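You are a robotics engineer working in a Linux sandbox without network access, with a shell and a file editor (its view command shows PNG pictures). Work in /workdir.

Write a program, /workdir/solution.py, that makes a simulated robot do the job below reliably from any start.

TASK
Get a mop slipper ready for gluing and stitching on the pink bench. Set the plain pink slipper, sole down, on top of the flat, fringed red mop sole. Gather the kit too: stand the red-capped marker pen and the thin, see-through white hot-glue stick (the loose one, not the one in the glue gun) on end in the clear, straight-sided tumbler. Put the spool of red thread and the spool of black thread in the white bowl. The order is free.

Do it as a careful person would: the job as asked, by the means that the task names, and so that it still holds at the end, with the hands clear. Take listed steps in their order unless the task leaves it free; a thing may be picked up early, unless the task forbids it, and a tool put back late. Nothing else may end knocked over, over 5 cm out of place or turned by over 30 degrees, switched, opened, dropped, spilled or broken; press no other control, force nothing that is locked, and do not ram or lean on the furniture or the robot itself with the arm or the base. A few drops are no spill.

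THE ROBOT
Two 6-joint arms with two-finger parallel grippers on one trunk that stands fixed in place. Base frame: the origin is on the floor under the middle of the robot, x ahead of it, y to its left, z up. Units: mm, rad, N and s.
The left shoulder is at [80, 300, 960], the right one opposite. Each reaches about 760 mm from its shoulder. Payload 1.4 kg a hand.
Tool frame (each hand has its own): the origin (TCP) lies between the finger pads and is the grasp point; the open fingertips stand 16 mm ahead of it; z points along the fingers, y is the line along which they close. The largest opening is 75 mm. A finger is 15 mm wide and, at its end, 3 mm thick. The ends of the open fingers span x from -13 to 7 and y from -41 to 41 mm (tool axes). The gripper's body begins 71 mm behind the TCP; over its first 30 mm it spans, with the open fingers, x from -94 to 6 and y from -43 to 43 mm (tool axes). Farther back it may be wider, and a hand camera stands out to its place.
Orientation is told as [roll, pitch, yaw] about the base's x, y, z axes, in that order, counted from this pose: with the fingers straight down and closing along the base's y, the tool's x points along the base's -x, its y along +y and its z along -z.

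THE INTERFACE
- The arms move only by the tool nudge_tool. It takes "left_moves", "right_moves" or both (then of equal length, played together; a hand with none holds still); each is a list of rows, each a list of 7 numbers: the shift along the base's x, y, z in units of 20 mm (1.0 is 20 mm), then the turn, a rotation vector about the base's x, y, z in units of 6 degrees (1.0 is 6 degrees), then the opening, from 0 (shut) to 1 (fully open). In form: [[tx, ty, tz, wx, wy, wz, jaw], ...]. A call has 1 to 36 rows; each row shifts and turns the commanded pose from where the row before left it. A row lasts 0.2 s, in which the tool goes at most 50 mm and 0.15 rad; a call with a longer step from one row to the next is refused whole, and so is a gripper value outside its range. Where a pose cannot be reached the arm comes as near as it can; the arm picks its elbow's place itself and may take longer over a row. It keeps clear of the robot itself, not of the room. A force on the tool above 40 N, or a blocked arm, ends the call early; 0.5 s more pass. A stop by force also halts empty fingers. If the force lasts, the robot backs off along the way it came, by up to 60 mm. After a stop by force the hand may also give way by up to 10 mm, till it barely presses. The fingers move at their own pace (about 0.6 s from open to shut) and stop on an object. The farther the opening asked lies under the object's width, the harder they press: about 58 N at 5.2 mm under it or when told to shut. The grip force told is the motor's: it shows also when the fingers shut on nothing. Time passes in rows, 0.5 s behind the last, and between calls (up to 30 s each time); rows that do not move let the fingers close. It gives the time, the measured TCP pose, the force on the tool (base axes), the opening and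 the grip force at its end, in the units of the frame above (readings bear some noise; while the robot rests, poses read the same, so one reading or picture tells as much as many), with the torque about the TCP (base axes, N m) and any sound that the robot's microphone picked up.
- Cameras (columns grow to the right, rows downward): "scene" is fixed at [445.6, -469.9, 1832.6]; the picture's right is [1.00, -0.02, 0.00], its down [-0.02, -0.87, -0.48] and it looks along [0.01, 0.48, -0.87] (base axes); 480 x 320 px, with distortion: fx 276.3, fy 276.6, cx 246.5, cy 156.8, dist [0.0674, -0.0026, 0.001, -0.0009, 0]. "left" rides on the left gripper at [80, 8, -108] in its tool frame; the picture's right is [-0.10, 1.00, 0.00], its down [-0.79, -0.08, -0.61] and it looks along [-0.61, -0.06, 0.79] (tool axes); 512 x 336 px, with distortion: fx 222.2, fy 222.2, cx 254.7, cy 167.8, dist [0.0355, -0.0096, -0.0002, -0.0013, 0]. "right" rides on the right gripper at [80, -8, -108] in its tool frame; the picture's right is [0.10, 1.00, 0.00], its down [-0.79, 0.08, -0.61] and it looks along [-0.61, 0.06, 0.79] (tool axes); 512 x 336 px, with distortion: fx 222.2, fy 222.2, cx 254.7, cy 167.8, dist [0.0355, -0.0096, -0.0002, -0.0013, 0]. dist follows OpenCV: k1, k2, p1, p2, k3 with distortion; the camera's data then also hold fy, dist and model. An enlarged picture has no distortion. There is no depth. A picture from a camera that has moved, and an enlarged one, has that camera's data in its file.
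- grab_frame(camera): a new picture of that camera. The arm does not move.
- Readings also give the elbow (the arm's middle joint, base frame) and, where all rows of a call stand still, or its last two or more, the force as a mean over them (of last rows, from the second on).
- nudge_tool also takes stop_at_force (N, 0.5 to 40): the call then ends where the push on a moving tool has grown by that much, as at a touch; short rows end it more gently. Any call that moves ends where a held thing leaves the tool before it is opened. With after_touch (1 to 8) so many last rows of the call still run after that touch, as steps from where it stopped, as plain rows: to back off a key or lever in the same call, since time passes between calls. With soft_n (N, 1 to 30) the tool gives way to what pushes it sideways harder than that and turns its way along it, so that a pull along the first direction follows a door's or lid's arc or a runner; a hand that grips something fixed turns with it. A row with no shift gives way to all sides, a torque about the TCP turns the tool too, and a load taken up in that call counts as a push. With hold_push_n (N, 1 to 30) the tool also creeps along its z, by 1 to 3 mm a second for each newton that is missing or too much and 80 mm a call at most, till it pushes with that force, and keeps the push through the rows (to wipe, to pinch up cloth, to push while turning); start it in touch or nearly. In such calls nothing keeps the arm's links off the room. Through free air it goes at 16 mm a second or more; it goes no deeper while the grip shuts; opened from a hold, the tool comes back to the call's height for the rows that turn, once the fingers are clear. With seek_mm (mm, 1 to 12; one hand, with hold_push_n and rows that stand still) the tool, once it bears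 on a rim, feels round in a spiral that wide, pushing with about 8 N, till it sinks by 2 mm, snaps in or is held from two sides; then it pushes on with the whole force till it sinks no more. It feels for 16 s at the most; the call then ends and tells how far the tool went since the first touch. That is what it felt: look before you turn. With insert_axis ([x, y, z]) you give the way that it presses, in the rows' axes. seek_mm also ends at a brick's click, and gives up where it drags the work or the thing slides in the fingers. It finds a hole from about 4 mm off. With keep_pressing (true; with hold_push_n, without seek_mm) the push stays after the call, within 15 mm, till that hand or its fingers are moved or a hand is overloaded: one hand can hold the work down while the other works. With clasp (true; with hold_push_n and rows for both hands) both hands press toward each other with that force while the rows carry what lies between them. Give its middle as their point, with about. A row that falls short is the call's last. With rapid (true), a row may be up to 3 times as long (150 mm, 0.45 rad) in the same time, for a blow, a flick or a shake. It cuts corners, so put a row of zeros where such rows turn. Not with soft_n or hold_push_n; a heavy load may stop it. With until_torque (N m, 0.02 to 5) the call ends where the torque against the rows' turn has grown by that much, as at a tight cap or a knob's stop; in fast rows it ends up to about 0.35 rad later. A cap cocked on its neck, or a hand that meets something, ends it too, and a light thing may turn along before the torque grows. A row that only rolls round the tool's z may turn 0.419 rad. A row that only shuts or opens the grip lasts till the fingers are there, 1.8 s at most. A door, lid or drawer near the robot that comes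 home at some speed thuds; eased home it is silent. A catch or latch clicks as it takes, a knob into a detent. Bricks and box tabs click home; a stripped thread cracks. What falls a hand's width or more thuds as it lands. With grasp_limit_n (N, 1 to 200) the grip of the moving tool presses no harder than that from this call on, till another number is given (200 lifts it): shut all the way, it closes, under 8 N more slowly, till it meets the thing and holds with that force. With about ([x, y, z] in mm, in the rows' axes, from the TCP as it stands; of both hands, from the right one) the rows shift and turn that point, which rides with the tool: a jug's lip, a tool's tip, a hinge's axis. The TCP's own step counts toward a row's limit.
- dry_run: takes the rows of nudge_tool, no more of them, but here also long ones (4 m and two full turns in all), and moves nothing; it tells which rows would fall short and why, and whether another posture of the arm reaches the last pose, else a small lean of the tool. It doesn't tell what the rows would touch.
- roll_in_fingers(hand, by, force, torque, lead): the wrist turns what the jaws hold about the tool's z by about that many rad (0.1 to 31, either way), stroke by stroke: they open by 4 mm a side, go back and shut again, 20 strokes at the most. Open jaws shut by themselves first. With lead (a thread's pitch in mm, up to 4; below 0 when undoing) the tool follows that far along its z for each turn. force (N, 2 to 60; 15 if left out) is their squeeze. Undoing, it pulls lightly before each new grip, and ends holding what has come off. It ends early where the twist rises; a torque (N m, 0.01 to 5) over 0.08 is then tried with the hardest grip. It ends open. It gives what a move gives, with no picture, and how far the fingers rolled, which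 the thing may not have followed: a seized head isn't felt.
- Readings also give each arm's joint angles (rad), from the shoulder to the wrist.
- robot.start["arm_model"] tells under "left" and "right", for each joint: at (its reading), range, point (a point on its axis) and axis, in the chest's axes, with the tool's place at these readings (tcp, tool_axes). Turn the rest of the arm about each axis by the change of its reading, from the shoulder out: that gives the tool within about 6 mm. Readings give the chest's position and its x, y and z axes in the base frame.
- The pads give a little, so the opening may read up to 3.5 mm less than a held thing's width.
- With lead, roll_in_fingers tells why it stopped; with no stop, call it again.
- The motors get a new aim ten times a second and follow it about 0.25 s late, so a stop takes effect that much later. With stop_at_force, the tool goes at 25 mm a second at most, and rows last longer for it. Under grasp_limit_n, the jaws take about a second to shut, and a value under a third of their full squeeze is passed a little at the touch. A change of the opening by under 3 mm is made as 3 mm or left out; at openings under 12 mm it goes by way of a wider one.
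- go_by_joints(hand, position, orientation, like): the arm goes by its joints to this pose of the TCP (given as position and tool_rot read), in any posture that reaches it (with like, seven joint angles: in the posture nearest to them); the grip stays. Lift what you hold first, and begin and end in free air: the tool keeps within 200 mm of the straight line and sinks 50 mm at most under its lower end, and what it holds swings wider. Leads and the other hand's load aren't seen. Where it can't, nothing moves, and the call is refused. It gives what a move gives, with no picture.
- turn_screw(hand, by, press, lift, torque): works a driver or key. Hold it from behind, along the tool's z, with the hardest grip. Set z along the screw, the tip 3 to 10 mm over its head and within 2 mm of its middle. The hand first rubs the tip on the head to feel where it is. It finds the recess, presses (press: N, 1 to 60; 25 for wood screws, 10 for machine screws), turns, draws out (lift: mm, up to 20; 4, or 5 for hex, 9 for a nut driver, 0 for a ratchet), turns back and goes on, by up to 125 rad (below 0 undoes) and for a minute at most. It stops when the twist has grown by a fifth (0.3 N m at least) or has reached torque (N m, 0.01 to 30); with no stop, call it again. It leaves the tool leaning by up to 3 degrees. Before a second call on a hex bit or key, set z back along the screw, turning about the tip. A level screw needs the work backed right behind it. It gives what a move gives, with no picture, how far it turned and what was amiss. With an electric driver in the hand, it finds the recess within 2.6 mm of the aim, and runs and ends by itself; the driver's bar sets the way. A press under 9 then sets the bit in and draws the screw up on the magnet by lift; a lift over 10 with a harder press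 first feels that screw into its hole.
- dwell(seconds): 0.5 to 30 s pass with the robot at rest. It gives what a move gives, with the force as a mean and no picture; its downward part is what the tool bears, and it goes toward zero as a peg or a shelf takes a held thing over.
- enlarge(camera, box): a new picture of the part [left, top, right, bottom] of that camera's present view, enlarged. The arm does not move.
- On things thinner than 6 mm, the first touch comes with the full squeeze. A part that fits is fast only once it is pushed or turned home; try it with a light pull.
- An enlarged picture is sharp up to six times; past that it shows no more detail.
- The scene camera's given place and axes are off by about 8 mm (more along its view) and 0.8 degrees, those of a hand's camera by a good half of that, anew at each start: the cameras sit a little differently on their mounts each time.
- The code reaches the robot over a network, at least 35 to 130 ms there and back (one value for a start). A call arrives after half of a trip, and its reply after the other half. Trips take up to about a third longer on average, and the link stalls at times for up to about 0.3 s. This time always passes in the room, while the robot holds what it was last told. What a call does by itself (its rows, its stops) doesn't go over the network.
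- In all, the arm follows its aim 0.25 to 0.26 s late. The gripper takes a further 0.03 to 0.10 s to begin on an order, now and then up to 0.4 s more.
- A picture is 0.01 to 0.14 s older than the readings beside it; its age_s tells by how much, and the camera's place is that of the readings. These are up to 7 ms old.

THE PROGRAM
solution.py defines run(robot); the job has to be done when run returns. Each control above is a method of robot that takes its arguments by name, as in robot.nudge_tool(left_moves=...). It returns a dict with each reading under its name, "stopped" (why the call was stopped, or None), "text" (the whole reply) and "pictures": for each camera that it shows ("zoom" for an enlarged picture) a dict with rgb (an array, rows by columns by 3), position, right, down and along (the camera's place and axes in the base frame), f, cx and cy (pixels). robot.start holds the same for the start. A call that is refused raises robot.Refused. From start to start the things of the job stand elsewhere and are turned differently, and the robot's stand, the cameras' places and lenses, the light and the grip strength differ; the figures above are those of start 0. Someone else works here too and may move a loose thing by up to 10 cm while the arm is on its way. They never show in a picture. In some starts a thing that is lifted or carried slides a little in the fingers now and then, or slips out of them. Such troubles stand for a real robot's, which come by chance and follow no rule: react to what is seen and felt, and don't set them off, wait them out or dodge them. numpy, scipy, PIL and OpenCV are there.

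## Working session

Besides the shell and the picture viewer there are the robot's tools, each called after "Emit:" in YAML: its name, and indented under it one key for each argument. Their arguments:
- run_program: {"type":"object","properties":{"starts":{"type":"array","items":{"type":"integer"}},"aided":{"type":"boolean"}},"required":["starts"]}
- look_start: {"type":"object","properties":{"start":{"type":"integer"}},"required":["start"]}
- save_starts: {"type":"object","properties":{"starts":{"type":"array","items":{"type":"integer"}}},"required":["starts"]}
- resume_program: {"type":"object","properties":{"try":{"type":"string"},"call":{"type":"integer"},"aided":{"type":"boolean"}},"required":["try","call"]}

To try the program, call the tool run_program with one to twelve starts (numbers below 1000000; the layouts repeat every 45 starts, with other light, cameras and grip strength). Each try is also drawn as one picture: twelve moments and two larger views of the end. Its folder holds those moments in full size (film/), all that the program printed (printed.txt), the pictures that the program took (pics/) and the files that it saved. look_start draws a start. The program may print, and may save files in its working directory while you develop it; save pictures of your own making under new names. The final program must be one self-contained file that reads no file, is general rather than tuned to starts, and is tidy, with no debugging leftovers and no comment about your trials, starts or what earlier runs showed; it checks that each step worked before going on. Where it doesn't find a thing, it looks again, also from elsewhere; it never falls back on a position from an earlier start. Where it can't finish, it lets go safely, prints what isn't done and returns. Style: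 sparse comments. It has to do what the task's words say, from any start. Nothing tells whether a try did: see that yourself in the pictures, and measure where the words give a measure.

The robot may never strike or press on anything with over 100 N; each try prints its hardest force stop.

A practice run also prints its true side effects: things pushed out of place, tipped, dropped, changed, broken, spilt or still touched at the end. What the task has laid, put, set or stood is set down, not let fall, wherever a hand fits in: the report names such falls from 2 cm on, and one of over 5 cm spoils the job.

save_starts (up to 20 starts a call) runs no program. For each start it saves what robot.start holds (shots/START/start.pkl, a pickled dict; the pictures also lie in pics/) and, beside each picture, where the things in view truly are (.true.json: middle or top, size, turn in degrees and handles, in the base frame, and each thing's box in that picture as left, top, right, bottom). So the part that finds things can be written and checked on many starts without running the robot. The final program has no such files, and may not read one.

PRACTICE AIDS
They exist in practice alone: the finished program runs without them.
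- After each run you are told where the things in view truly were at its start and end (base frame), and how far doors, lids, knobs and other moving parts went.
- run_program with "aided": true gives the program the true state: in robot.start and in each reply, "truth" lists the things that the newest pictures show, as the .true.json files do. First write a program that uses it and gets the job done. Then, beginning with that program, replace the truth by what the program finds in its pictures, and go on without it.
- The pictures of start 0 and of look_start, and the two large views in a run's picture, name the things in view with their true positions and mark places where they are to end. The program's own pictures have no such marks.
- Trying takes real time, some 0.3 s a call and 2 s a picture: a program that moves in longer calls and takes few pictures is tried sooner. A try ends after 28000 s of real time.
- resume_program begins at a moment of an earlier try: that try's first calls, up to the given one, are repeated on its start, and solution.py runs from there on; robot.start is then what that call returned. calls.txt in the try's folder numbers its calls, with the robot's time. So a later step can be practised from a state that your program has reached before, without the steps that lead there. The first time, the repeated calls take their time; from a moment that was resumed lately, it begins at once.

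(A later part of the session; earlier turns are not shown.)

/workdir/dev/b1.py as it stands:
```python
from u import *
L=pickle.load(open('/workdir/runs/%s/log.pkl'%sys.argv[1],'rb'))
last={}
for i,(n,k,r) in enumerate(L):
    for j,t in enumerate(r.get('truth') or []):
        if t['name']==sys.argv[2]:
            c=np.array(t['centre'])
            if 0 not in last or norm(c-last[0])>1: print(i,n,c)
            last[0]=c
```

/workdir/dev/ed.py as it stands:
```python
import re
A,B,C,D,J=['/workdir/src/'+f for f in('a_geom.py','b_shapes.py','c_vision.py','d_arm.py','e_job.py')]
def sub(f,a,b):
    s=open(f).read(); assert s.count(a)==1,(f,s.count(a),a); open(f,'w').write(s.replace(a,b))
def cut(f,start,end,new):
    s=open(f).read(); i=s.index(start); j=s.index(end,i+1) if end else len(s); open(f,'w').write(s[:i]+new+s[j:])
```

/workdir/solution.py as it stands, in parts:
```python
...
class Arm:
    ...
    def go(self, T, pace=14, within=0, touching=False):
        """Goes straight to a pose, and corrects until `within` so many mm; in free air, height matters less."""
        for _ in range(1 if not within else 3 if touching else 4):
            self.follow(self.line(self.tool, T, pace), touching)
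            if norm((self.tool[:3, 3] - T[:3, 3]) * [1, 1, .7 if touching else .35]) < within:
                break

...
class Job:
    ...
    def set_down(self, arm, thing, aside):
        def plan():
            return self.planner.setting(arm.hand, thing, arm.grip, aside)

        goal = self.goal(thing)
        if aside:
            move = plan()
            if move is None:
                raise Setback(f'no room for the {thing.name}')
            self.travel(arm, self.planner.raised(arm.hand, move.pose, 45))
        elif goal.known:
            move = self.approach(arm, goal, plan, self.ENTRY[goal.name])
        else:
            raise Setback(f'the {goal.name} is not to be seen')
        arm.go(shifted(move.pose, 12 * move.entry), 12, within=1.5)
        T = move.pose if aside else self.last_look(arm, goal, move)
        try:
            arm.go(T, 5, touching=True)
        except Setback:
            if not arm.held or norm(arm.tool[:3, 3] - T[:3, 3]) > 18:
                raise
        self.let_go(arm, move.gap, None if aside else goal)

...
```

```bash
cd /workdir/runs; grep -B8 -A12 STOPPED 039_start4184/notes.txt | grep -v ' fuse ' | cut -c1-200; echo; echo == 4180; grep -n -B7 -A2 SETBACK 039_start4180/notes.txt | cut -c1-200; cd ../dev; python3 b1.py 039_start4180 tumbler; grep -n 'search \[tumbler' ../runs/039_start4180/notes.txt
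```

```text
 54 look [left,mop sole] ->  
 55 go [[686.  357.4 951.8]] ->  err [-0.2 -0.3 -3.5] F [2.0, 0.4, 0.0] gap 36.8 n=2 TRUE [707.0, 359.0, 933.0] foot 895 tilt 1 yaw -11 d=[ 3.   5.3 -6.8]
 55 approach [left,mop sole,f,80] -> Move(c2.0 p[686.  357.4 871.8] pitch44 gap75) 
 58 go [[686.  357.4 883.8],12] ->  err [-0.8  0.5 -2.3] F [-7.8, -2.1, -0.5] gap 36.2 n=1.5 TRUE [706.0, 360.0, 864.0] foot 826 tilt 2 yaw -10 d=[ 2.9  5.6 -8.3]
 60 look [left,mop sole] ->  
 60 last_look [left,mop sole,Move(c2.0 p[686.  357.4 871.8] pitch44 gap75)] -> [685.8 357.5 871.8] 
 61 STOPPED stopped in row 4 (left hand): the force on the tool passed its limit at 40 N (the readings are from after the stop); the commanded pose is now the measured one
 61 SETBACK in go stopped in row 4 (left hand): the force on the tool passed its limit at 40 N (the readings are from after the stop); the commanded pose is now the measured one
 62 set_jaw [75.00] ->  gap 74.6 at [685.  360.2 867.4]
 63 go [[685.  360.2 932.4],12] ->  err [ 2.3 -0.4  3.5] F [-9.0, -1.8, -2.0] gap 74.6 n=None 
 63 let_go [left,75.00,mop sole] ->  
 63 set_down [left,slipper,False] ->  
 63 deliver [left,slipper,False] ->  
 64 travel [left,[235. 300. 975.]] ->  err [ 0.5 -2.3  0.1] gap 74.6 
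 64 withdraw [left] ->  
 65 search [mop sole,25] -> [0.79,S,[703.5 353.6 800. ]] 
 65 in_place [slipper,scene] -> True 
 65 taking [right,red spool,False] -> Move(c1.4 p[ 604.6 -126.5  830.7] pitch48 gap48) 
--
170 search [marker,25] -> [0.79,lying,[ 512.3 -372.8  800. ]] 
170 look [right,marker] ->  
170 last_look [right,marker,Move(c3.0 p[ 479.7 -411.2  818.2] pitch0 gap46)] -> [ 479.1 -411.5  818.2] 
172 go [[ 479.1 -411.5  839.3]] ->  err [ 0.8 -0.2  0.8] F [0.2, -0.7, -2.2] gap 46.1 n=1.2 
175 go [[ 479.1 -411.5  818.2],7] ->  err [ 1.7 -0.4  2. ] F [-4.8, 2.5, -0.4] gap 46.1 n=2 
176 set_jaw [0] ->  gap 16.0 at [ 481.7 -412.1  820.6]
177 set_jaw [0] ->  gap 16.0 at [ 481.7 -412.1  820.5]
177 take [right,marker,False] ->  
178 STOPPED stopped in row 8 (right hand): the held thing left the tool; the commanded pose is now the measured one
178 SETBACK in go stopped in row 8 (right hand): the held thing left the tool; the commanded pose is now the measured one
179 set_jaw [14] ->  gap 14.1 at [ 484.8 -413.2  867.9]
180 go [[ 484.8 -413.2  917.9],12] ->  err [-0.8  0.3 -1. ] F [1.3, -0.3, -1.9] gap 14.1 n=None 
182 travel [right,[ 235. -300.  975.]] ->  err [ 0.4 -1.6  0.6] gap 14.1 
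182 withdraw [right] ->  

== 4180
77- 58 go [[743.6 388.2 881.1],12] ->  err [-0.1  0.1 -0.8] F [-3.2, -0.1, -0.2] gap 37.0 n=1.5 TRUE [763.0, 399.0, 868.0] foot 831 tilt 1 yaw 12 d=[-3.1  6.6 -5.8]
78- 60 fuse [left] ->  
79- 60 fuse [scene] -> mop s:[0.59,0.58] bowl:[1.00,0.28] 
80- 60 search [mop sole,140] -> [0.81,S,[767.5 376.6 800. ]] 
81- 60 fuse [left] ->  
82- 60 fuse [scene] -> mop s:[0.96,0.62] bowl:[1.00,0.28] 
83- 60 look [left,mop sole] ->  
84: 60 SETBACK in last_look the mop sole has moved
85- 61 go [[743.4 388.3 922.1],12] ->  err [ -4.6  -1.  -12.3] F [-0.9, -0.4, -2.2] gap 37.0 n=None TRUE [759.0, 398.0, 895.0] foot 854 tilt 3 yaw 12 d=[-2.3  6.7 -7.6]
86- 62 travel [left,[560.  150.  892.1]] ->  err [-4.9 -0.9 -7.4] gap 37.0 TRUE [576.0, 158.0, 871.0] foot 833 tilt 1 yaw 4 d=[-2.   7.8 -6.9]
0 start [ 678. -280.  855.]
89 nudge_tool [ 715. -237.  855.]
11: 14 search [tumbler,inf] -> [0.85,S,[ 678.3 -275.9  800. ]] 
126: 92 search [tumbler,140] -> [0.86,S,[ 716.  -235.1  800. ]] 
299:196 search [tumbler,25] -> [0.81,S,[ 715.5 -235.2  800. ]] 
312:200 search [tumbler,25] -> [0.81,S,[ 715.4 -235.2  800. ]] 
316:201 search [tumbler,25] -> [0.81,S,[ 715.4 -235.1  800. ]] 
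```

```bash
cd /workdir/dev; cat mk.py f.py f2.py; diff -r ../src_bak7 ../src
```

```text
import glob,sys
src=''.join(open(f).read() for f in sorted(glob.glob('/workdir/src/[a-y]_*.py')))
open('/workdir/dev/sol.py','w').write(src.rstrip()+'\n')
if len(sys.argv)>1:
    tail=''.join(open(f).read() for f in sys.argv[1:] if f!='final')
    open('/workdir/solution.py','w').write(src.rstrip()+'\n'+tail)
"""tile of the program's last close-ups (mop, bowl, tumbler) for each try of a run"""
import sys,glob,cv2,numpy as np
rows=[]
D=sorted(glob.glob('/workdir/runs/%s_*'%sys.argv[1]),key=lambda d:int(d.split('start')[-1]))
for d in D:
    Z=sorted(glob.glob(d+'/pics/*_zoom.png'),key=lambda f:int(f.split('/')[-1].split('_')[0]))[-5:]
    ims=[cv2.imread(Z[k]) for k in (0,2,4)]
    ims=[cv2.resize(ims[0][:,80:400],(190,190),interpolation=cv2.INTER_AREA),cv2.resize(ims[1][70:250,150:330],(190,190)),cv2.resize(ims[2][80:270,145:335],(190,190))]
    im=np.hstack(ims);cv2.putText(im,d.split('start')[-1],(3,16),0,.6,(255,255,0),2);rows.append(im)
rows+=[rows[0]*0]*(len(rows)%2)
cv2.imwrite('a.png',np.vstack([np.hstack(rows[i:i+2]) for i in range(0,len(rows),2)]))
import sys,glob,cv2,numpy as np
ims=[]
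for s in sys.argv[2:]:
    d='/workdir/runs/%s_start%s'%(sys.argv[1],s)
    Z=sorted(glob.glob(d+'/pics/*_zoom.png'),key=lambda f:int(f.split('/')[-1].split('_')[0]))
    im=cv2.resize(cv2.imread(Z[-1])[100:280,175:325],None,fx=2.2,fy=2.2,interpolation=cv2.INTER_CUBIC)
    cv2.putText(im,s,(3,16),0,.6,(255,255,0),2);ims.append(im)
cv2.imwrite('b.png',np.hstack(ims))
diff -r ../src_bak7/c_vision.py ../src/c_vision.py
266a267,274
>     def tie(self, thing, view):
>         """Lets the place of a thing just found share the errors of the camera that found it."""
>         ray = self.place(thing)[:3, 3] - view.pose[:3, 3]
>         level = np.eye(2, 3) - np.outer(ray[:2] / ray[2], Z)
>         F = np.eye(len(self.x))
>         F[thing.slot][:2] += twist_rows(ray, level, 0) @ self.eye_slopes(view, self.x)
>         self.P = F @ self.P @ F.T
> 
331,333c339,341
<         twists = rng.multivariate_normal(np.zeros(6), 1.5 * covariance, 2500)
<         twists = twists[np.argsort(-scores(twists, 4))[:24]]
<         for share, blur in ((.25, 3), (.12, 2), (.06, 2)):
---
>         twists = [rng.multivariate_normal(np.zeros(6), width * covariance, 2500) for width in (1, 2, 3, 5)]
>         twists = np.vstack([some[np.argsort(-scores(some, 6))[:24]] for some in twists])
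>         for share, blur in ((.5, 6), (.3, 4), (.2, 3), (.12, 2), (.06, 2)):
370a379,381
>         # A shift that all the things share looks like the opposite shift of the camera.
>         for thing in self.known():
>             A[:2, thing.slot] = -np.eye(2, 3) / len(self.known())
diff -r ../src_bak7/e_job.py ../src/e_job.py
73a74
>             self.world.tie(thing, views[0])
122,125c123,129
<         for thing in self.world.things.values():
<             self.locate(thing, views)
<         for view in views:
<             self.world.fuse(view)
---
>         # What is found first sets the camera's scale right, which brings out the rest.
>         for _ in range(2):
>             missing = [t for t in self.world.things.values() if not t.known]
>             for thing in missing:
>                 self.locate(thing, views)
>             for view in views if missing else ():
>                 self.world.fuse(view)
```

```bash
cd /workdir/dev; python3 - <<'E'
from ed import *
sub(J,"            arm.go(T, 5, touching=True)\n","            arm.go(T, 3, touching=True)\n")
E
python3 mk.py final; cd ..; cp solution.py solution_040.py.bak; cp -r src src_bak8; awk 'length>120{print FILENAME": "FNR}' solution.py; python3 -m pyflakes solution.py 2>&1 | head; grep -nE 'open\(|pickle|truth|print\(|imwrite|_note' solution.py; wc solution.py; python3 -c "import solution"; grep -nE '#' solution.py | cut -c1-150
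```

```text
python3.13: No module named pyflakes
1672:            print(f'Not done: the {thing.name} is not in its place ({GOALS[thing.name]}).')
 1672 10653 85307 solution.py
21:# ---------------------------------------------------------------- geometry and kinematics
154:# ---------------------------------------------------------------- shapes
156:# Colours as multiples of the bench's own.
194:    shadow = 0.0        # the contact shadow swallows edges lower than this
195:    steepness = 0.0     # the least slope of a line of sight along which the outline is sharp
307:# Outlines as (x, left edge, right edge), the toe toward +x.
335:# On end, the stick catches less light.
339:# ---------------------------------------------------------------- seeing
443:        # One side of a thin thing is no different from any other straight edge.
554:        self.proof = {'glue stick': .68, 'tumbler': .36}.get(name, .55)     # the support that a sighting needs
555:        self.known = False      # it lies in the open and its place is in the map
556:        self.stowed = None      # its pose in the bowl or the tumbler, from the middle of that vessel
557:        self.witnesses = set()  # the cameras (and fingers) that have found it at its last place
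558:        self.phantoms = []      # places where it only seemed to be
570:    # Per arm: six joint offsets, three more that show only at full stretch, a shift, and its camera's twist.
584:        self.front = 420.0      # the bench's near edge
717:        # A shift that all the things share looks like the opposite shift of the camera.
811:        # The rim and the walls are left out, and so is the marker's lower half, which reflections hide.
858:# ---------------------------------------------------------------- moving
874:        self.jaw = self.opening = self.WIDEST   # the gap asked for, and the one before the last grip
875:        self.held = self.grip = None    # the thing in the fingers, and its pose in the tool's axes
917:            # Near full stretch, a millimetre of reach is degrees at the elbow.
957:# ---------------------------------------------------------------- planning
1017:        self.favoured = None    # the pose that a plan under way keeps to, unless another is clearly better
1028:        # The wrist's motor dips when the hand leans inward.
1086:            # The slipper has upright sides only at the back of its vamp.
1126:        # The first pen keeps to one side, and the second to where there is most room.
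1236:        # The tips have to touch before the fingers' thicker backs do, or the thing tips and slips away.
1243:        # Drawn sideways, a thing may topple and roll, which at the edge of reach would lose it.
1249:            # What is drawn falls behind the fingers.
1265:            # The marker comes last, as it stands out of the tumbler.
1285:                # What is held may pivot between the pads on the way.
1300:# ---------------------------------------------------------------- the job
1303:    # Vantage points of the right hand (x, y, z, pitch, roll); the left hand's are mirrored.
1320:    # ---- looking
1422:        # What is found first sets the camera's scale right, which brings out the rest.
1466:    # ---- handling
1485:            # A doubt that a look from afar has once cleared up is put down to glare or a hidden view.
```

```bash
cd /workdir && cmp solution.py solution_040.py.bak && wc -l solution.py && python3 -c "import solution" && ls /tmp/bash_jobs.* | tail -2; ps aux | grep python | head
```

```text
1672 solution.py
7f98ed664745
cf298ace92cb
agent     8983  0.0  0.0   4320  2676 ?        S    13:50   0:00 grep python
```

Emit:
run_program:
  starts: [5040,5044,5048,5052,5056,5060,5064,5068,5072,5076,5079,5083]

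```text
start 5040: the program ran to its end; ended at 385 s after 212 calls; force stops 1, the hardest at 40 N; side effects: none; picture: runs/040_start5040/film.png
truly, at the start (base frame, mm): thread spool middle [632.0, -146.0, 821.0], turned -132.0 degrees; white bowl middle [646.0, 20.0, 831.0], turned -93.0 degrees; thread spool middle [533.0, -158.0, 821.0], turned 48.0 degrees; glue stick middle [495.0, -76.0, 803.0], turned 118.0 degrees; tumbler middle [589.0, -334.0, 855.0], turned -174.0 degrees; marker pen middle [501.0, -317.0, 809.0], turned -83.0 degrees; right-foot plain slipper middle [562.0, 221.0, 834.0], turned -9.0 degrees; mop sole middle [599.0, 494.0, 808.0], turned 83.0 degrees; craft drawer middle [670.0, 300.0, 673.0], slid to 0.0 (shut 0.0, open 340.0); mending drawer middle [670.0, -233.0, 673.0], slid to 0.0 (shut 0.0, open 340.0)
truly, at the end (base frame, mm): thread spool middle [669.0, 25.0, 828.0], turned -131.0 degrees; white bowl middle [646.0, 20.0, 831.0], turned -93.0 degrees; thread spool middle [629.0, 15.0, 828.0], turned 65.0 degrees; glue stick middle [605.0, -335.0, 857.0], turned -151.0 degrees; tumbler middle [589.0, -334.0, 855.0], turned -174.0 degrees; marker pen middle [582.0, -332.0, 877.0], turned 33.0 degrees; right-foot plain slipper middle [599.0, 499.0, 850.0], turned 83.0 degrees; mop sole middle [601.0, 496.0, 808.0], turned 82.0 degrees
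truly, parts that move: craft drawer slides from 0 (shut) to 340 (open) mm: 0 at the start, 0 to 0 on the way, 0 at the end; mending drawer slides from 0 (shut) to 340 (open) mm: 0 at the start, 0 to 0 on the way, 0 at the end; glue gun trigger slides from 0 (shut) to 14 (open) mm: -0 at the start, -0 to -0 on the way, -0 at the end; glue gun switch slides from 0 (shut) to 12 (open) mm: 0 at the start, 0 to 0 on the way, 0 at the end; loaded glue stick slides from 0 (shut) to 80 (open) mm: 0 at the start, 0 to 0 on the way, 0 at the end

start 5044: the program ran to its end; ended at 1173 s after 396 calls; force stops 0; side effects: none; picture: runs/040_start5044/film.png
truly, at the start (base frame, mm): thread spool middle [767.0, -121.0, 821.0], turned 149.0 degrees; white bowl middle [630.0, 0.0, 831.0], turned 166.0 degrees; thread spool middle [560.0, -135.0, 821.0], turned -133.0 degrees; glue stick middle [504.0, -206.0, 803.0], turned 180.0 degrees; tumbler middle [638.0, -196.0, 855.0], turned 169.0 degrees; marker pen middle [645.0, -320.0, 809.0], turned 0.0 degrees; right-foot plain slipper middle [600.0, 161.0, 834.0], turned 0.0 degrees; mop sole middle [637.0, 417.0, 808.0], turned -170.0 degrees; mending drawer middle [670.0, -283.0, 673.0], slid to 0.0 (shut 0.0, open 340.0); craft drawer middle [670.0, 250.0, 673.0], slid to 0.0 (shut 0.0, open 340.0)
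truly, at the end (base frame, mm): thread spool middle [768.0, -121.0, 821.0], turned 149.0 degrees; white bowl middle [630.0, 0.0, 831.0], turned 165.0 degrees; thread spool middle [649.0, -2.0, 828.0], turned -124.0 degrees; glue stick middle [624.0, -198.0, 856.0], turned 146.0 degrees; tumbler middle [638.0, -196.0, 855.0], turned 169.0 degrees; marker pen middle [630.0, -185.0, 876.0], turned -22.0 degrees; right-foot plain slipper middle [636.0, 414.0, 850.0], turned 10.0 degrees; mop sole middle [639.0, 416.0, 808.0], turned -170.0 degrees
truly, parts that move: mending drawer slides from 0 (shut) to 340 (open) mm: 0 at the start, 0 to 0 on the way, 0 at the end; craft drawer slides from 0 (shut) to 340 (open) mm: 0 at the start, 0 to 0 on the way, 0 at the end; glue gun trigger slides from 0 (shut) to 14 (open) mm: -0 at the start, -0 to -0 on the way, -0 at the end; loaded glue stick slides from 0 (shut) to 80 (open) mm: 0 at the start, 0 to 0 on the way, 0 at the end; glue gun switch slides from 0 (shut) to 12 (open) mm: 0 at the start, 0 to 0 on the way, 0 at the end
Not done: the red spool is not in its place (bowl).

start 5048: the program ran to its end; ended at 353 s after 186 calls; force stops 0; side effects: none; picture: runs/040_start5048/film.png
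truly, at the start (base frame, mm): thread spool middle [739.0, -226.0, 821.0], turned 150.0 degrees; white bowl middle [540.0, -20.0, 831.0], turned 0.0 degrees; thread spool middle [645.0, -236.0, 821.0], turned 137.0 degrees; glue stick middle [490.0, -160.0, 803.0], turned 90.0 degrees; tumbler middle [680.0, -367.0, 855.0], turned -96.0 degrees; marker pen middle [523.0, -299.0, 809.0], turned 87.0 degrees; right-foot plain slipper middle [565.0, 143.0, 834.0], turned 173.0 degrees; mop sole middle [623.0, 372.0, 808.0], turned 153.0 degrees; mending drawer middle [670.0, -283.0, 673.0], slid to 0.0 (shut 0.0, open 340.0); craft drawer middle [670.0, 250.0, 673.0], slid to 0.0 (shut 0.0, open 340.0)
truly, at the end (base frame, mm): thread spool middle [554.0, -13.0, 829.0], turned 174.0 degrees; white bowl middle [540.0, -20.0, 831.0], turned 0.0 degrees; thread spool middle [525.0, -26.0, 832.0], turned 155.0 degrees; glue stick middle [664.0, -365.0, 857.0], turned -35.0 degrees; tumbler middle [680.0, -367.0, 855.0], turned -96.0 degrees; marker pen middle [689.0, -363.0, 877.0], turned 17.0 degrees; right-foot plain slipper middle [617.0, 369.0, 850.0], turned 153.0 degrees; mop sole middle [623.0, 372.0, 808.0], turned 153.0 degrees
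truly, parts that move: mending drawer slides from 0 (shut) to 340 (open) mm: 0 at the start, 0 to 0 on the way, 0 at the end; craft drawer slides from 0 (shut) to 340 (open) mm: 0 at the start, 0 to 0 on the way, 0 at the end; glue gun trigger slides from 0 (shut) to 14 (open) mm: -0 at the start, -0 to -0 on the way, -0 at the end; glue gun switch slides from 0 (shut) to 12 (open) mm: 0 at the start, 0 to 0 on the way, 0 at the end; loaded glue stick slides from 0 (shut) to 80 (open) mm: 0 at the start, 0 to 0 on the way, 0 at the end

start 5052: the program ran to its end; ended at 362 s after 176 calls; force stops 0; side effects: none; picture: runs/040_start5052/film.png
truly, at the start (base frame, mm): thread spool middle [728.0, -6.0, 821.0], turned -103.0 degrees; white bowl middle [540.0, 30.0, 831.0], turned 0.0 degrees; thread spool middle [554.0, -232.0, 821.0], turned 144.0 degrees; glue stick middle [490.0, -110.0, 803.0], turned 90.0 degrees; tumbler middle [643.0, -170.0, 855.0], turned 162.0 degrees; marker pen middle [501.0, -315.0, 809.0], turned -1.0 degrees; right-foot plain slipper middle [698.0, 182.0, 834.0], turned 175.0 degrees; mop sole middle [699.0, 411.0, 808.0], turned 157.0 degrees; craft drawer middle [670.0, 300.0, 673.0], slid to 0.0 (shut 0.0, open 340.0); mending drawer middle [670.0, -233.0, 673.0], slid to 0.0 (shut 0.0, open 340.0)
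truly, at the end (base frame, mm): thread spool middle [518.0, 16.0, 832.0], turned -106.0 degrees; white bowl middle [540.0, 30.0, 831.0], turned 0.0 degrees; thread spool middle [555.0, 40.0, 828.0], turned 170.0 degrees; tumbler middle [643.0, -170.0, 855.0], turned 163.0 degrees; marker pen middle [639.0, -163.0, 876.0], turned 6.0 degrees; right-foot plain slipper middle [694.0, 410.0, 850.0], turned 158.0 degrees; mop sole middle [699.0, 411.0, 808.0], turned 157.0 degrees
truly, parts that move: craft drawer slides from 0 (shut) to 340 (open) mm: 0 at the start, 0 to 0 on the way, 0 at the end; mending drawer slides from 0 (shut) to 340 (open) mm: 0 at the start, 0 to 0 on the way, 0 at the end; glue gun trigger slides from 0 (shut) to 14 (open) mm: -0 at the start, -0 to -0 on the way, -0 at the end

start 5056: the program ran to its end; ended at 467 s after 222 calls; force stops 0; side effects: none; picture: runs/040_start5056/film.png
truly, at the start (base frame, mm): thread spool middle [713.0, -162.0, 821.0], turned -32.0 degrees; white bowl middle [535.0, 50.0, 831.0], turned 74.0 degrees; thread spool middle [675.0, -52.0, 821.0], turned -13.0 degrees; glue stick middle [480.0, -151.0, 803.0], turned 72.0 degrees; tumbler middle [633.0, -165.0, 855.0], turned 89.0 degrees; marker pen middle [594.0, -356.0, 809.0], turned -165.0 degrees; right-foot plain slipper middle [600.0, 211.0, 834.0], turned 0.0 degrees; mop sole middle [537.0, 448.0, 808.0], turned -89.0 degrees; craft drawer middle [670.0, 300.0, 673.0], slid to 0.0 (shut 0.0, open 340.0); mending drawer middle [670.0, -233.0, 673.0], slid to 0.0 (shut 0.0, open 340.0)
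truly, at the end (base frame, mm): thread spool middle [542.0, 29.0, 828.0], turned 39.0 degrees; white bowl middle [535.0, 50.0, 831.0], turned 74.0 degrees; thread spool middle [550.0, 61.0, 828.0], turned 11.0 degrees; tumbler middle [633.0, -165.0, 855.0], turned 89.0 degrees; marker pen middle [617.0, -159.0, 876.0], turned 178.0 degrees; right-foot plain slipper middle [536.0, 444.0, 850.0], turned 87.0 degrees; mop sole middle [537.0, 448.0, 808.0], turned -89.0 degrees
truly, parts that move: craft drawer slides from 0 (shut) to 340 (open) mm: 0 at the start, 0 to 0 on the way, 0 at the end; mending drawer slides from 0 (shut) to 340 (open) mm: 0 at the start, 0 to 0 on the way, 0 at the end; glue gun trigger slides from 0 (shut) to 14 (open) mm: -0 at the start, -0 to -0 on the way, -0 at the end; glue gun switch slides from 0 (shut) to 12 (open) mm: 0 at the start, 0 to 0 on the way, 0 at the end; loaded glue stick slides from 0 (shut) to 80 (open) mm: 0 at the start, 0 to 0 on the way, 0 at the end

start 5060: the program ran to its end; ended at 332 s after 174 calls; force stops 0; side effects: none; picture: runs/040_start5060/film.png
truly, at the start (base frame, mm): thread spool middle [659.0, -106.0, 821.0], turned -153.0 degrees; white bowl middle [533.0, -42.0, 831.0], turned -87.0 degrees; thread spool middle [679.0, -275.0, 821.0], turned 37.0 degrees; glue stick middle [486.0, -177.0, 803.0], turned 167.0 degrees; tumbler middle [555.0, -260.0, 855.0], turned 114.0 degrees; marker pen middle [612.0, -386.0, 809.0], turned 164.0 degrees; right-foot plain slipper middle [636.0, 164.0, 834.0], turned 3.0 degrees; mop sole middle [644.0, 382.0, 808.0], turned 177.0 degrees; mending drawer middle [670.0, -333.0, 673.0], slid to 0.0 (shut 0.0, open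 340.0); craft drawer middle [670.0, 200.0, 673.0], slid to 0.0 (shut 0.0, open 340.0)
truly, at the end (base frame, mm): thread spool middle [551.0, -35.0, 828.0], turned -163.0 degrees; white bowl middle [533.0, -42.0, 831.0], turned -87.0 degrees; thread spool middle [516.0, -54.0, 828.0], turned 19.0 degrees; glue stick middle [569.0, -268.0, 857.0], turned 8.0 degrees; tumbler middle [555.0, -260.0, 855.0], turned 114.0 degrees; marker pen middle [549.0, -252.0, 877.0], turned -62.0 degrees; right-foot plain slipper middle [644.0, 382.0, 850.0], turned -4.0 degrees; mop sole middle [644.0, 382.0, 808.0], turned 177.0 degrees
truly, parts that move: mending drawer slides from 0 (shut) to 340 (open) mm: 0 at the start, 0 to 0 on the way, 0 at the end; craft drawer slides from 0 (shut) to 340 (open) mm: 0 at the start, 0 to 0 on the way, 0 at the end; glue gun trigger slides from 0 (shut) to 14 (open) mm: -0 at the start, -0 to -0 on the way, -0 at the end; loaded glue stick slides from 0 (shut) to 80 (open) mm: 0 at the start, 0 to 0 on the way, 0 at the end

start 5064: the program ran to its end; ended at 341 s after 189 calls; force stops 0; side effects: none; picture: runs/040_start5064/film.png
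truly, at the start (base frame, mm): thread spool middle [635.0, -171.0, 821.0], turned 141.0 degrees; white bowl middle [505.0, 6.0, 831.0], turned -2.0 degrees; thread spool middle [681.0, -177.0, 821.0], turned -89.0 degrees; glue stick middle [532.0, -266.0, 803.0], turned 39.0 degrees; tumbler middle [743.0, -250.0, 855.0], turned -20.0 degrees; marker pen middle [526.0, -414.0, 809.0], turned 176.0 degrees; right-foot plain slipper middle [553.0, 202.0, 834.0], turned 167.0 degrees; mop sole middle [689.0, 410.0, 808.0], turned -175.0 degrees; mending drawer middle [670.0, -283.0, 673.0], slid to 0.0 (shut 0.0, open 340.0); craft drawer middle [670.0, 250.0, 673.0], slid to 0.0 (shut 0.0, open 340.0)
truly, at the end (base frame, mm): thread spool middle [518.0, 14.0, 828.0], turned 172.0 degrees; white bowl middle [505.0, 6.0, 831.0], turned -2.0 degrees; thread spool middle [488.0, 9.0, 828.0], turned -106.0 degrees; glue stick middle [749.0, -242.0, 854.0], turned 97.0 degrees; tumbler middle [743.0, -250.0, 855.0], turned -20.0 degrees; marker pen middle [741.0, -263.0, 876.0], turned 101.0 degrees; right-foot plain slipper middle [684.0, 406.0, 850.0], turned -174.0 degrees; mop sole middle [689.0, 410.0, 808.0], turned -175.0 degrees
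truly, parts that move: mending drawer slides from 0 (shut) to 340 (open) mm: 0 at the start, 0 to 0 on the way, 0 at the end; craft drawer slides from 0 (shut) to 340 (open) mm: 0 at the start, 0 to 0 on the way, 0 at the end; glue gun trigger slides from 0 (shut) to 14 (open) mm: -0 at the start, -0 to -0 on the way, -0 at the end; loaded glue stick slides from 0 (shut) to 80 (open) mm: 0 at the start, 0 to 0 on the way, 0 at the end; glue gun switch slides from 0 (shut) to 12 (open) mm: 0 at the start, 0 to 0 on the way, 0 at the end

start 5068: the program ran to its end; ended at 360 s after 191 calls; force stops 0; side effects: none; picture: runs/040_start5068/film.png
truly, at the start (base frame, mm): thread spool middle [681.0, -111.0, 821.0], turned 2.0 degrees; white bowl middle [569.0, 15.0, 831.0], turned 2.0 degrees; thread spool middle [707.0, -54.0, 821.0], turned 31.0 degrees; glue stick middle [548.0, -139.0, 803.0], turned -89.0 degrees; tumbler middle [654.0, -222.0, 855.0], turned -81.0 degrees; marker pen middle [572.0, -350.0, 809.0], turned -101.0 degrees; right-foot plain slipper middle [650.0, 161.0, 834.0], turned 0.0 degrees; mop sole middle [731.0, 422.0, 808.0], turned -1.0 degrees; mending drawer middle [720.0, -283.0, 673.0], slid to 0.0 (shut 0.0, open 340.0); craft drawer middle [720.0, 250.0, 673.0], slid to 0.0 (shut 0.0, open 340.0)
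truly, at the end (base frame, mm): thread spool middle [582.0, 23.0, 828.0], turned 27.0 degrees; white bowl middle [569.0, 15.0, 831.0], turned 2.0 degrees; thread spool middle [551.0, 5.0, 828.0], turned 68.0 degrees; tumbler middle [654.0, -222.0, 855.0], turned -81.0 degrees; marker pen middle [646.0, -228.0, 877.0], turned -3.0 degrees; right-foot plain slipper middle [725.0, 422.0, 850.0], turned 1.0 degrees; mop sole middle [731.0, 422.0, 808.0], turned -1.0 degrees
truly, parts that move: mending drawer slides from 0 (shut) to 340 (open) mm: 0 at the start, 0 to 0 on the way, 0 at the end; craft drawer slides from 0 (shut) to 340 (open) mm: 0 at the start, 0 to 0 on the way, 0 at the end; glue gun trigger slides from 0 (shut) to 14 (open) mm: -0 at the start, -0 to -0 on the way, -0 at the end; loaded glue stick slides from 0 (shut) to 80 (open) mm: 0 at the start, 0 to 0 on the way, 0 at the end; glue gun switch slides from 0 (shut) to 12 (open) mm: 0 at the start, 0 to 0 on the way, 0 at the end

start 5072: the program ran to its end; ended at 385 s after 206 calls; force stops 0; side effects: none; picture: runs/040_start5072/film.png
truly, at the start (base frame, mm): thread spool middle [769.0, -244.0, 821.0], turned -14.0 degrees; white bowl middle [540.0, -70.0, 831.0], turned 0.0 degrees; thread spool middle [668.0, -265.0, 821.0], turned 88.0 degrees; glue stick middle [478.0, -275.0, 803.0], turned 121.0 degrees; tumbler middle [587.0, -407.0, 855.0], turned 33.0 degrees; marker pen middle [574.0, -256.0, 809.0], turned 49.0 degrees; right-foot plain slipper middle [569.0, 72.0, 834.0], turned 1.0 degrees; mop sole middle [710.0, 257.0, 808.0], turned 178.0 degrees; mending drawer middle [670.0, -333.0, 673.0], slid to 0.0 (shut 0.0, open 340.0);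 craft drawer middle [670.0, 200.0, 673.0], slid to 0.0 (shut 0.0, open 340.0)
truly, at the end (base frame, mm): thread spool middle [550.0, -54.0, 828.0], turned -15.0 degrees; white bowl middle [540.0, -70.0, 831.0], turned 0.0 degrees; thread spool middle [533.0, -85.0, 828.0], turned 150.0 degrees; glue stick middle [599.0, -416.0, 856.0], turned 0.0 degrees; tumbler middle [587.0, -407.0, 855.0], turned 33.0 degrees; marker pen middle [583.0, -389.0, 877.0], turned -60.0 degrees; right-foot plain slipper middle [706.0, 261.0, 850.0], turned -2.0 degrees; mop sole middle [710.0, 257.0, 808.0], turned 178.0 degrees
truly, parts that move: mending drawer slides from 0 (shut) to 340 (open) mm: 0 at the start, 0 to 0 on the way, 0 at the end; craft drawer slides from 0 (shut) to 340 (open) mm: 0 at the start, 0 to 0 on the way, 0 at the end; glue gun trigger slides from 0 (shut) to 14 (open) mm: -0 at the start, -0 to -0 on the way, -0 at the end; glue gun switch slides from 0 (shut) to 12 (open) mm: 0 at the start, 0 to 0 on the way, 0 at the end; loaded glue stick slides from 0 (shut) to 80 (open) mm: 0 at the start, 0 to 0 on the way, 0 at the end

start 5076: the program ran to its end; ended at 396 s after 206 calls; force stops 0; side effects: none; picture: runs/040_start5076/film.png
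truly, at the start (base frame, mm): thread spool middle [701.0, -95.0, 821.0], turned 62.0 degrees; white bowl middle [569.0, -16.0, 831.0], turned 3.0 degrees; thread spool middle [651.0, -131.0, 821.0], turned -88.0 degrees; glue stick middle [506.0, -165.0, 803.0], turned -63.0 degrees; tumbler middle [574.0, -305.0, 855.0], turned -56.0 degrees; marker pen middle [500.0, -300.0, 809.0], turned 90.0 degrees; right-foot plain slipper middle [619.0, 141.0, 834.0], turned -177.0 degrees; mop sole middle [746.0, 413.0, 808.0], turned -174.0 degrees; mending drawer middle [670.0, -283.0, 673.0], slid to 0.0 (shut 0.0, open 340.0); craft drawer middle [670.0, 250.0, 673.0], slid to 0.0 (shut 0.0, open 340.0)
truly, at the end (base frame, mm): thread spool middle [584.0, -9.0, 828.0], turned 54.0 degrees; white bowl middle [569.0, -16.0, 831.0], turned 3.0 degrees; thread spool middle [551.0, -23.0, 828.0], turned -162.0 degrees; tumbler middle [574.0, -305.0, 855.0], turned -56.0 degrees; marker pen middle [570.0, -313.0, 877.0], turned 21.0 degrees; right-foot plain slipper middle [742.0, 413.0, 850.0], turned -175.0 degrees; mop sole middle [746.0, 413.0, 808.0], turned -174.0 degrees
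truly, parts that move: mending drawer slides from 0 (shut) to 340 (open) mm: 0 at the start, 0 to 0 on the way, 0 at the end; craft drawer slides from 0 (shut) to 340 (open) mm: 0 at the start, 0 to 0 on the way, 0 at the end; glue gun trigger slides from 0 (shut) to 14 (open) mm: -0 at the start, -0 to -0 on the way, -0 at the end; glue gun switch slides from 0 (shut) to 12 (open) mm: 0 at the start, 0 to 0 on the way, 0 at the end

start 5079: the program ran to its end; ended at 477 s after 224 calls; force stops 0; side effects: none; picture: runs/040_start5079/film.png
truly, at the start (base frame, mm): thread spool middle [764.0, -13.0, 821.0], turned -22.0 degrees; white bowl middle [521.0, 82.0, 831.0], turned 87.0 degrees; thread spool middle [542.0, -188.0, 821.0], turned 112.0 degrees; glue stick middle [466.0, -164.0, 803.0], turned 77.0 degrees; tumbler middle [674.0, -95.0, 855.0], turned -120.0 degrees; marker pen middle [523.0, -300.0, 809.0], turned 57.0 degrees; right-foot plain slipper middle [600.0, 261.0, 834.0], turned 0.0 degrees; mop sole middle [583.0, 486.0, 808.0], turned 2.0 degrees; craft drawer middle [670.0, 350.0, 673.0], slid to 0.0 (shut 0.0, open 340.0); mending drawer middle [670.0, -183.0, 673.0], slid to 0.0 (shut 0.0, open 340.0)
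truly, at the end (base frame, mm): thread spool middle [520.0, 70.0, 832.0], turned -79.0 degrees; white bowl middle [521.0, 82.0, 831.0], turned 87.0 degrees; thread spool middle [525.0, 101.0, 828.0], turned 140.0 degrees; tumbler middle [674.0, -95.0, 855.0], turned -120.0 degrees; marker pen middle [665.0, -92.0, 877.0], turned 20.0 degrees; right-foot plain slipper middle [579.0, 486.0, 850.0], turned 1.0 degrees; mop sole middle [583.0, 486.0, 808.0], turned 2.0 degrees
truly, parts that move: craft drawer slides from 0 (shut) to 340 (open) mm: 0 at the start, 0 to 0 on the way, 0 at the end; mending drawer slides from 0 (shut) to 340 (open) mm: 0 at the start, 0 to 0 on the way, 0 at the end; glue gun trigger slides from 0 (shut) to 14 (open) mm: -0 at the start, -0 to -0 on the way, -0 at the end; loaded glue stick slides from 0 (shut) to 80 (open) mm: 0 at the start, 0 to 0 on the way, 0 at the end

start 5083: the program ran to its end; ended at 408 s after 219 calls; force stops 0; side effects: none; picture: runs/040_start5083/film.png
truly, at the start (base frame, mm): thread spool middle [717.0, -204.0, 821.0], turned -179.0 degrees; white bowl middle [645.0, -62.0, 831.0], turned 28.0 degrees; thread spool middle [466.0, -289.0, 821.0], turned -92.0 degrees; glue stick middle [490.0, -210.0, 803.0], turned 90.0 degrees; tumbler middle [715.0, -318.0, 855.0], turned -133.0 degrees; marker pen middle [527.0, -324.0, 809.0], turned 97.0 degrees; right-foot plain slipper middle [591.0, 108.0, 834.0], turned 179.0 degrees; mop sole middle [565.0, 409.0, 808.0], turned 106.0 degrees; mending drawer middle [670.0, -333.0, 673.0], slid to 0.0 (shut 0.0, open 340.0); craft drawer middle [670.0, 200.0, 673.0], slid to 0.0 (shut 0.0, open 340.0)
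truly, at the end (base frame, mm): thread spool middle [659.0, -58.0, 828.0], turned -168.0 degrees; white bowl middle [645.0, -62.0, 831.0], turned 28.0 degrees; thread spool middle [625.0, -72.0, 828.0], turned -71.0 degrees; glue stick middle [705.0, -312.0, 856.0], turned 127.0 degrees; tumbler middle [715.0, -318.0, 855.0], turned -133.0 degrees; marker pen middle [722.0, -308.0, 877.0], turned 15.0 degrees; right-foot plain slipper middle [562.0, 406.0, 850.0], turned 110.0 degrees; mop sole middle [565.0, 409.0, 808.0], turned 106.0 degrees
truly, parts that move: mending drawer slides from 0 (shut) to 340 (open) mm: 0 at the start, 0 to 0 on the way, 0 at the end; craft drawer slides from 0 (shut) to 340 (open) mm: 0 at the start, 0 to 0 on the way, 0 at the end; glue gun trigger slides from 0 (shut) to 14 (open) mm: -0 at the start, -0 to -0 on the way, -0 at the end
Not done: the red spool is not in its place (bowl).
```

```bash
cd /workdir && for s in 5044 5083; do echo == $s; cat runs/040_start$s/printed.txt; ls runs/040_start$s; ls runs/040_start$s/pics | wc -l; done; ls dev src
```

```text
== 5044
Not done: the red spool is not in its place (bowl).
calls.txt
film
film.png
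pics
printed.txt
solution.py
306
== 5083
Not done: the red spool is not in its place (bowl).
calls.txt
film
film.png
pics
printed.txt
solution.py
198
dev:
a.png
b.png
b1.py
c.png
c1.py
c2.py
c3.py
c4.py
c5.npy
c5.py
c6.py
cal
chk.py
core0.py
d1.py
e1.py
e10.py
e2.py
e3.py
e4.py
e5.py
e6.py
e7.py
e8.py
e9.py
ed.py
ex1.py
ex2.py
ex3.py
ex4.py
exp_cal.py
exp_grasp.py
exp_sag.py
f.py
f2.py
fit0.py
g1.py
g2.py
g3.py
g4.py
g5.py
g6.py
g7.py
h1.py
hand.pkl
hand2.pkl
k1.py
k10.py
k11.py
k12.py
k13.py
k14.py
k15.py
k16.py
k17.py
k1a.txt
k2.py
k3.py
k4.py
k5.py
k6.py
k7.py
k8.py
k9.py
l2.py
lay.png
lay2.png
layouts.py
m0.png
m1.py
m18.png
m2.py
m27.png
m36.png
m9.png
mk.py
mont.py
n.sh
only.py
p1.py
p2.py
p3.py
p4.py
p5.py
q1.py
q1.txt
q2.py
q3.py
q3.txt
q4.py
q5.py
q6.py
q7.py
r1.py
r2.py
r3.py
r4.py
replay.py
rp.py
rp2.py
s.py
scenecal.pkl
scenecal2.pkl
slip.pkl
sol.py
sol_new.py
sv
sv0
t1.py
t2.py
t3.py
t4.py
t5.py
t6.py
t7.py
t8.py
tail.py
tile.py
tips.py
u.py
v.py
v1.py
v2.py
v3.py
v4.py
views.pkl
vis0.py
w1.py
w2.py
w3.py
w4.py
w5.py
w6.py
w7.py
x1.py
x10.py
x11.py
x12.py
x13.py
x14.py
x2.py
x3.py
x4.py
x5.py
x6.py
x7.py
x8.py
x9.py

src:
a_geom.py
b_shapes.py
c_vision.py
d_arm.py
e_job.py
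```

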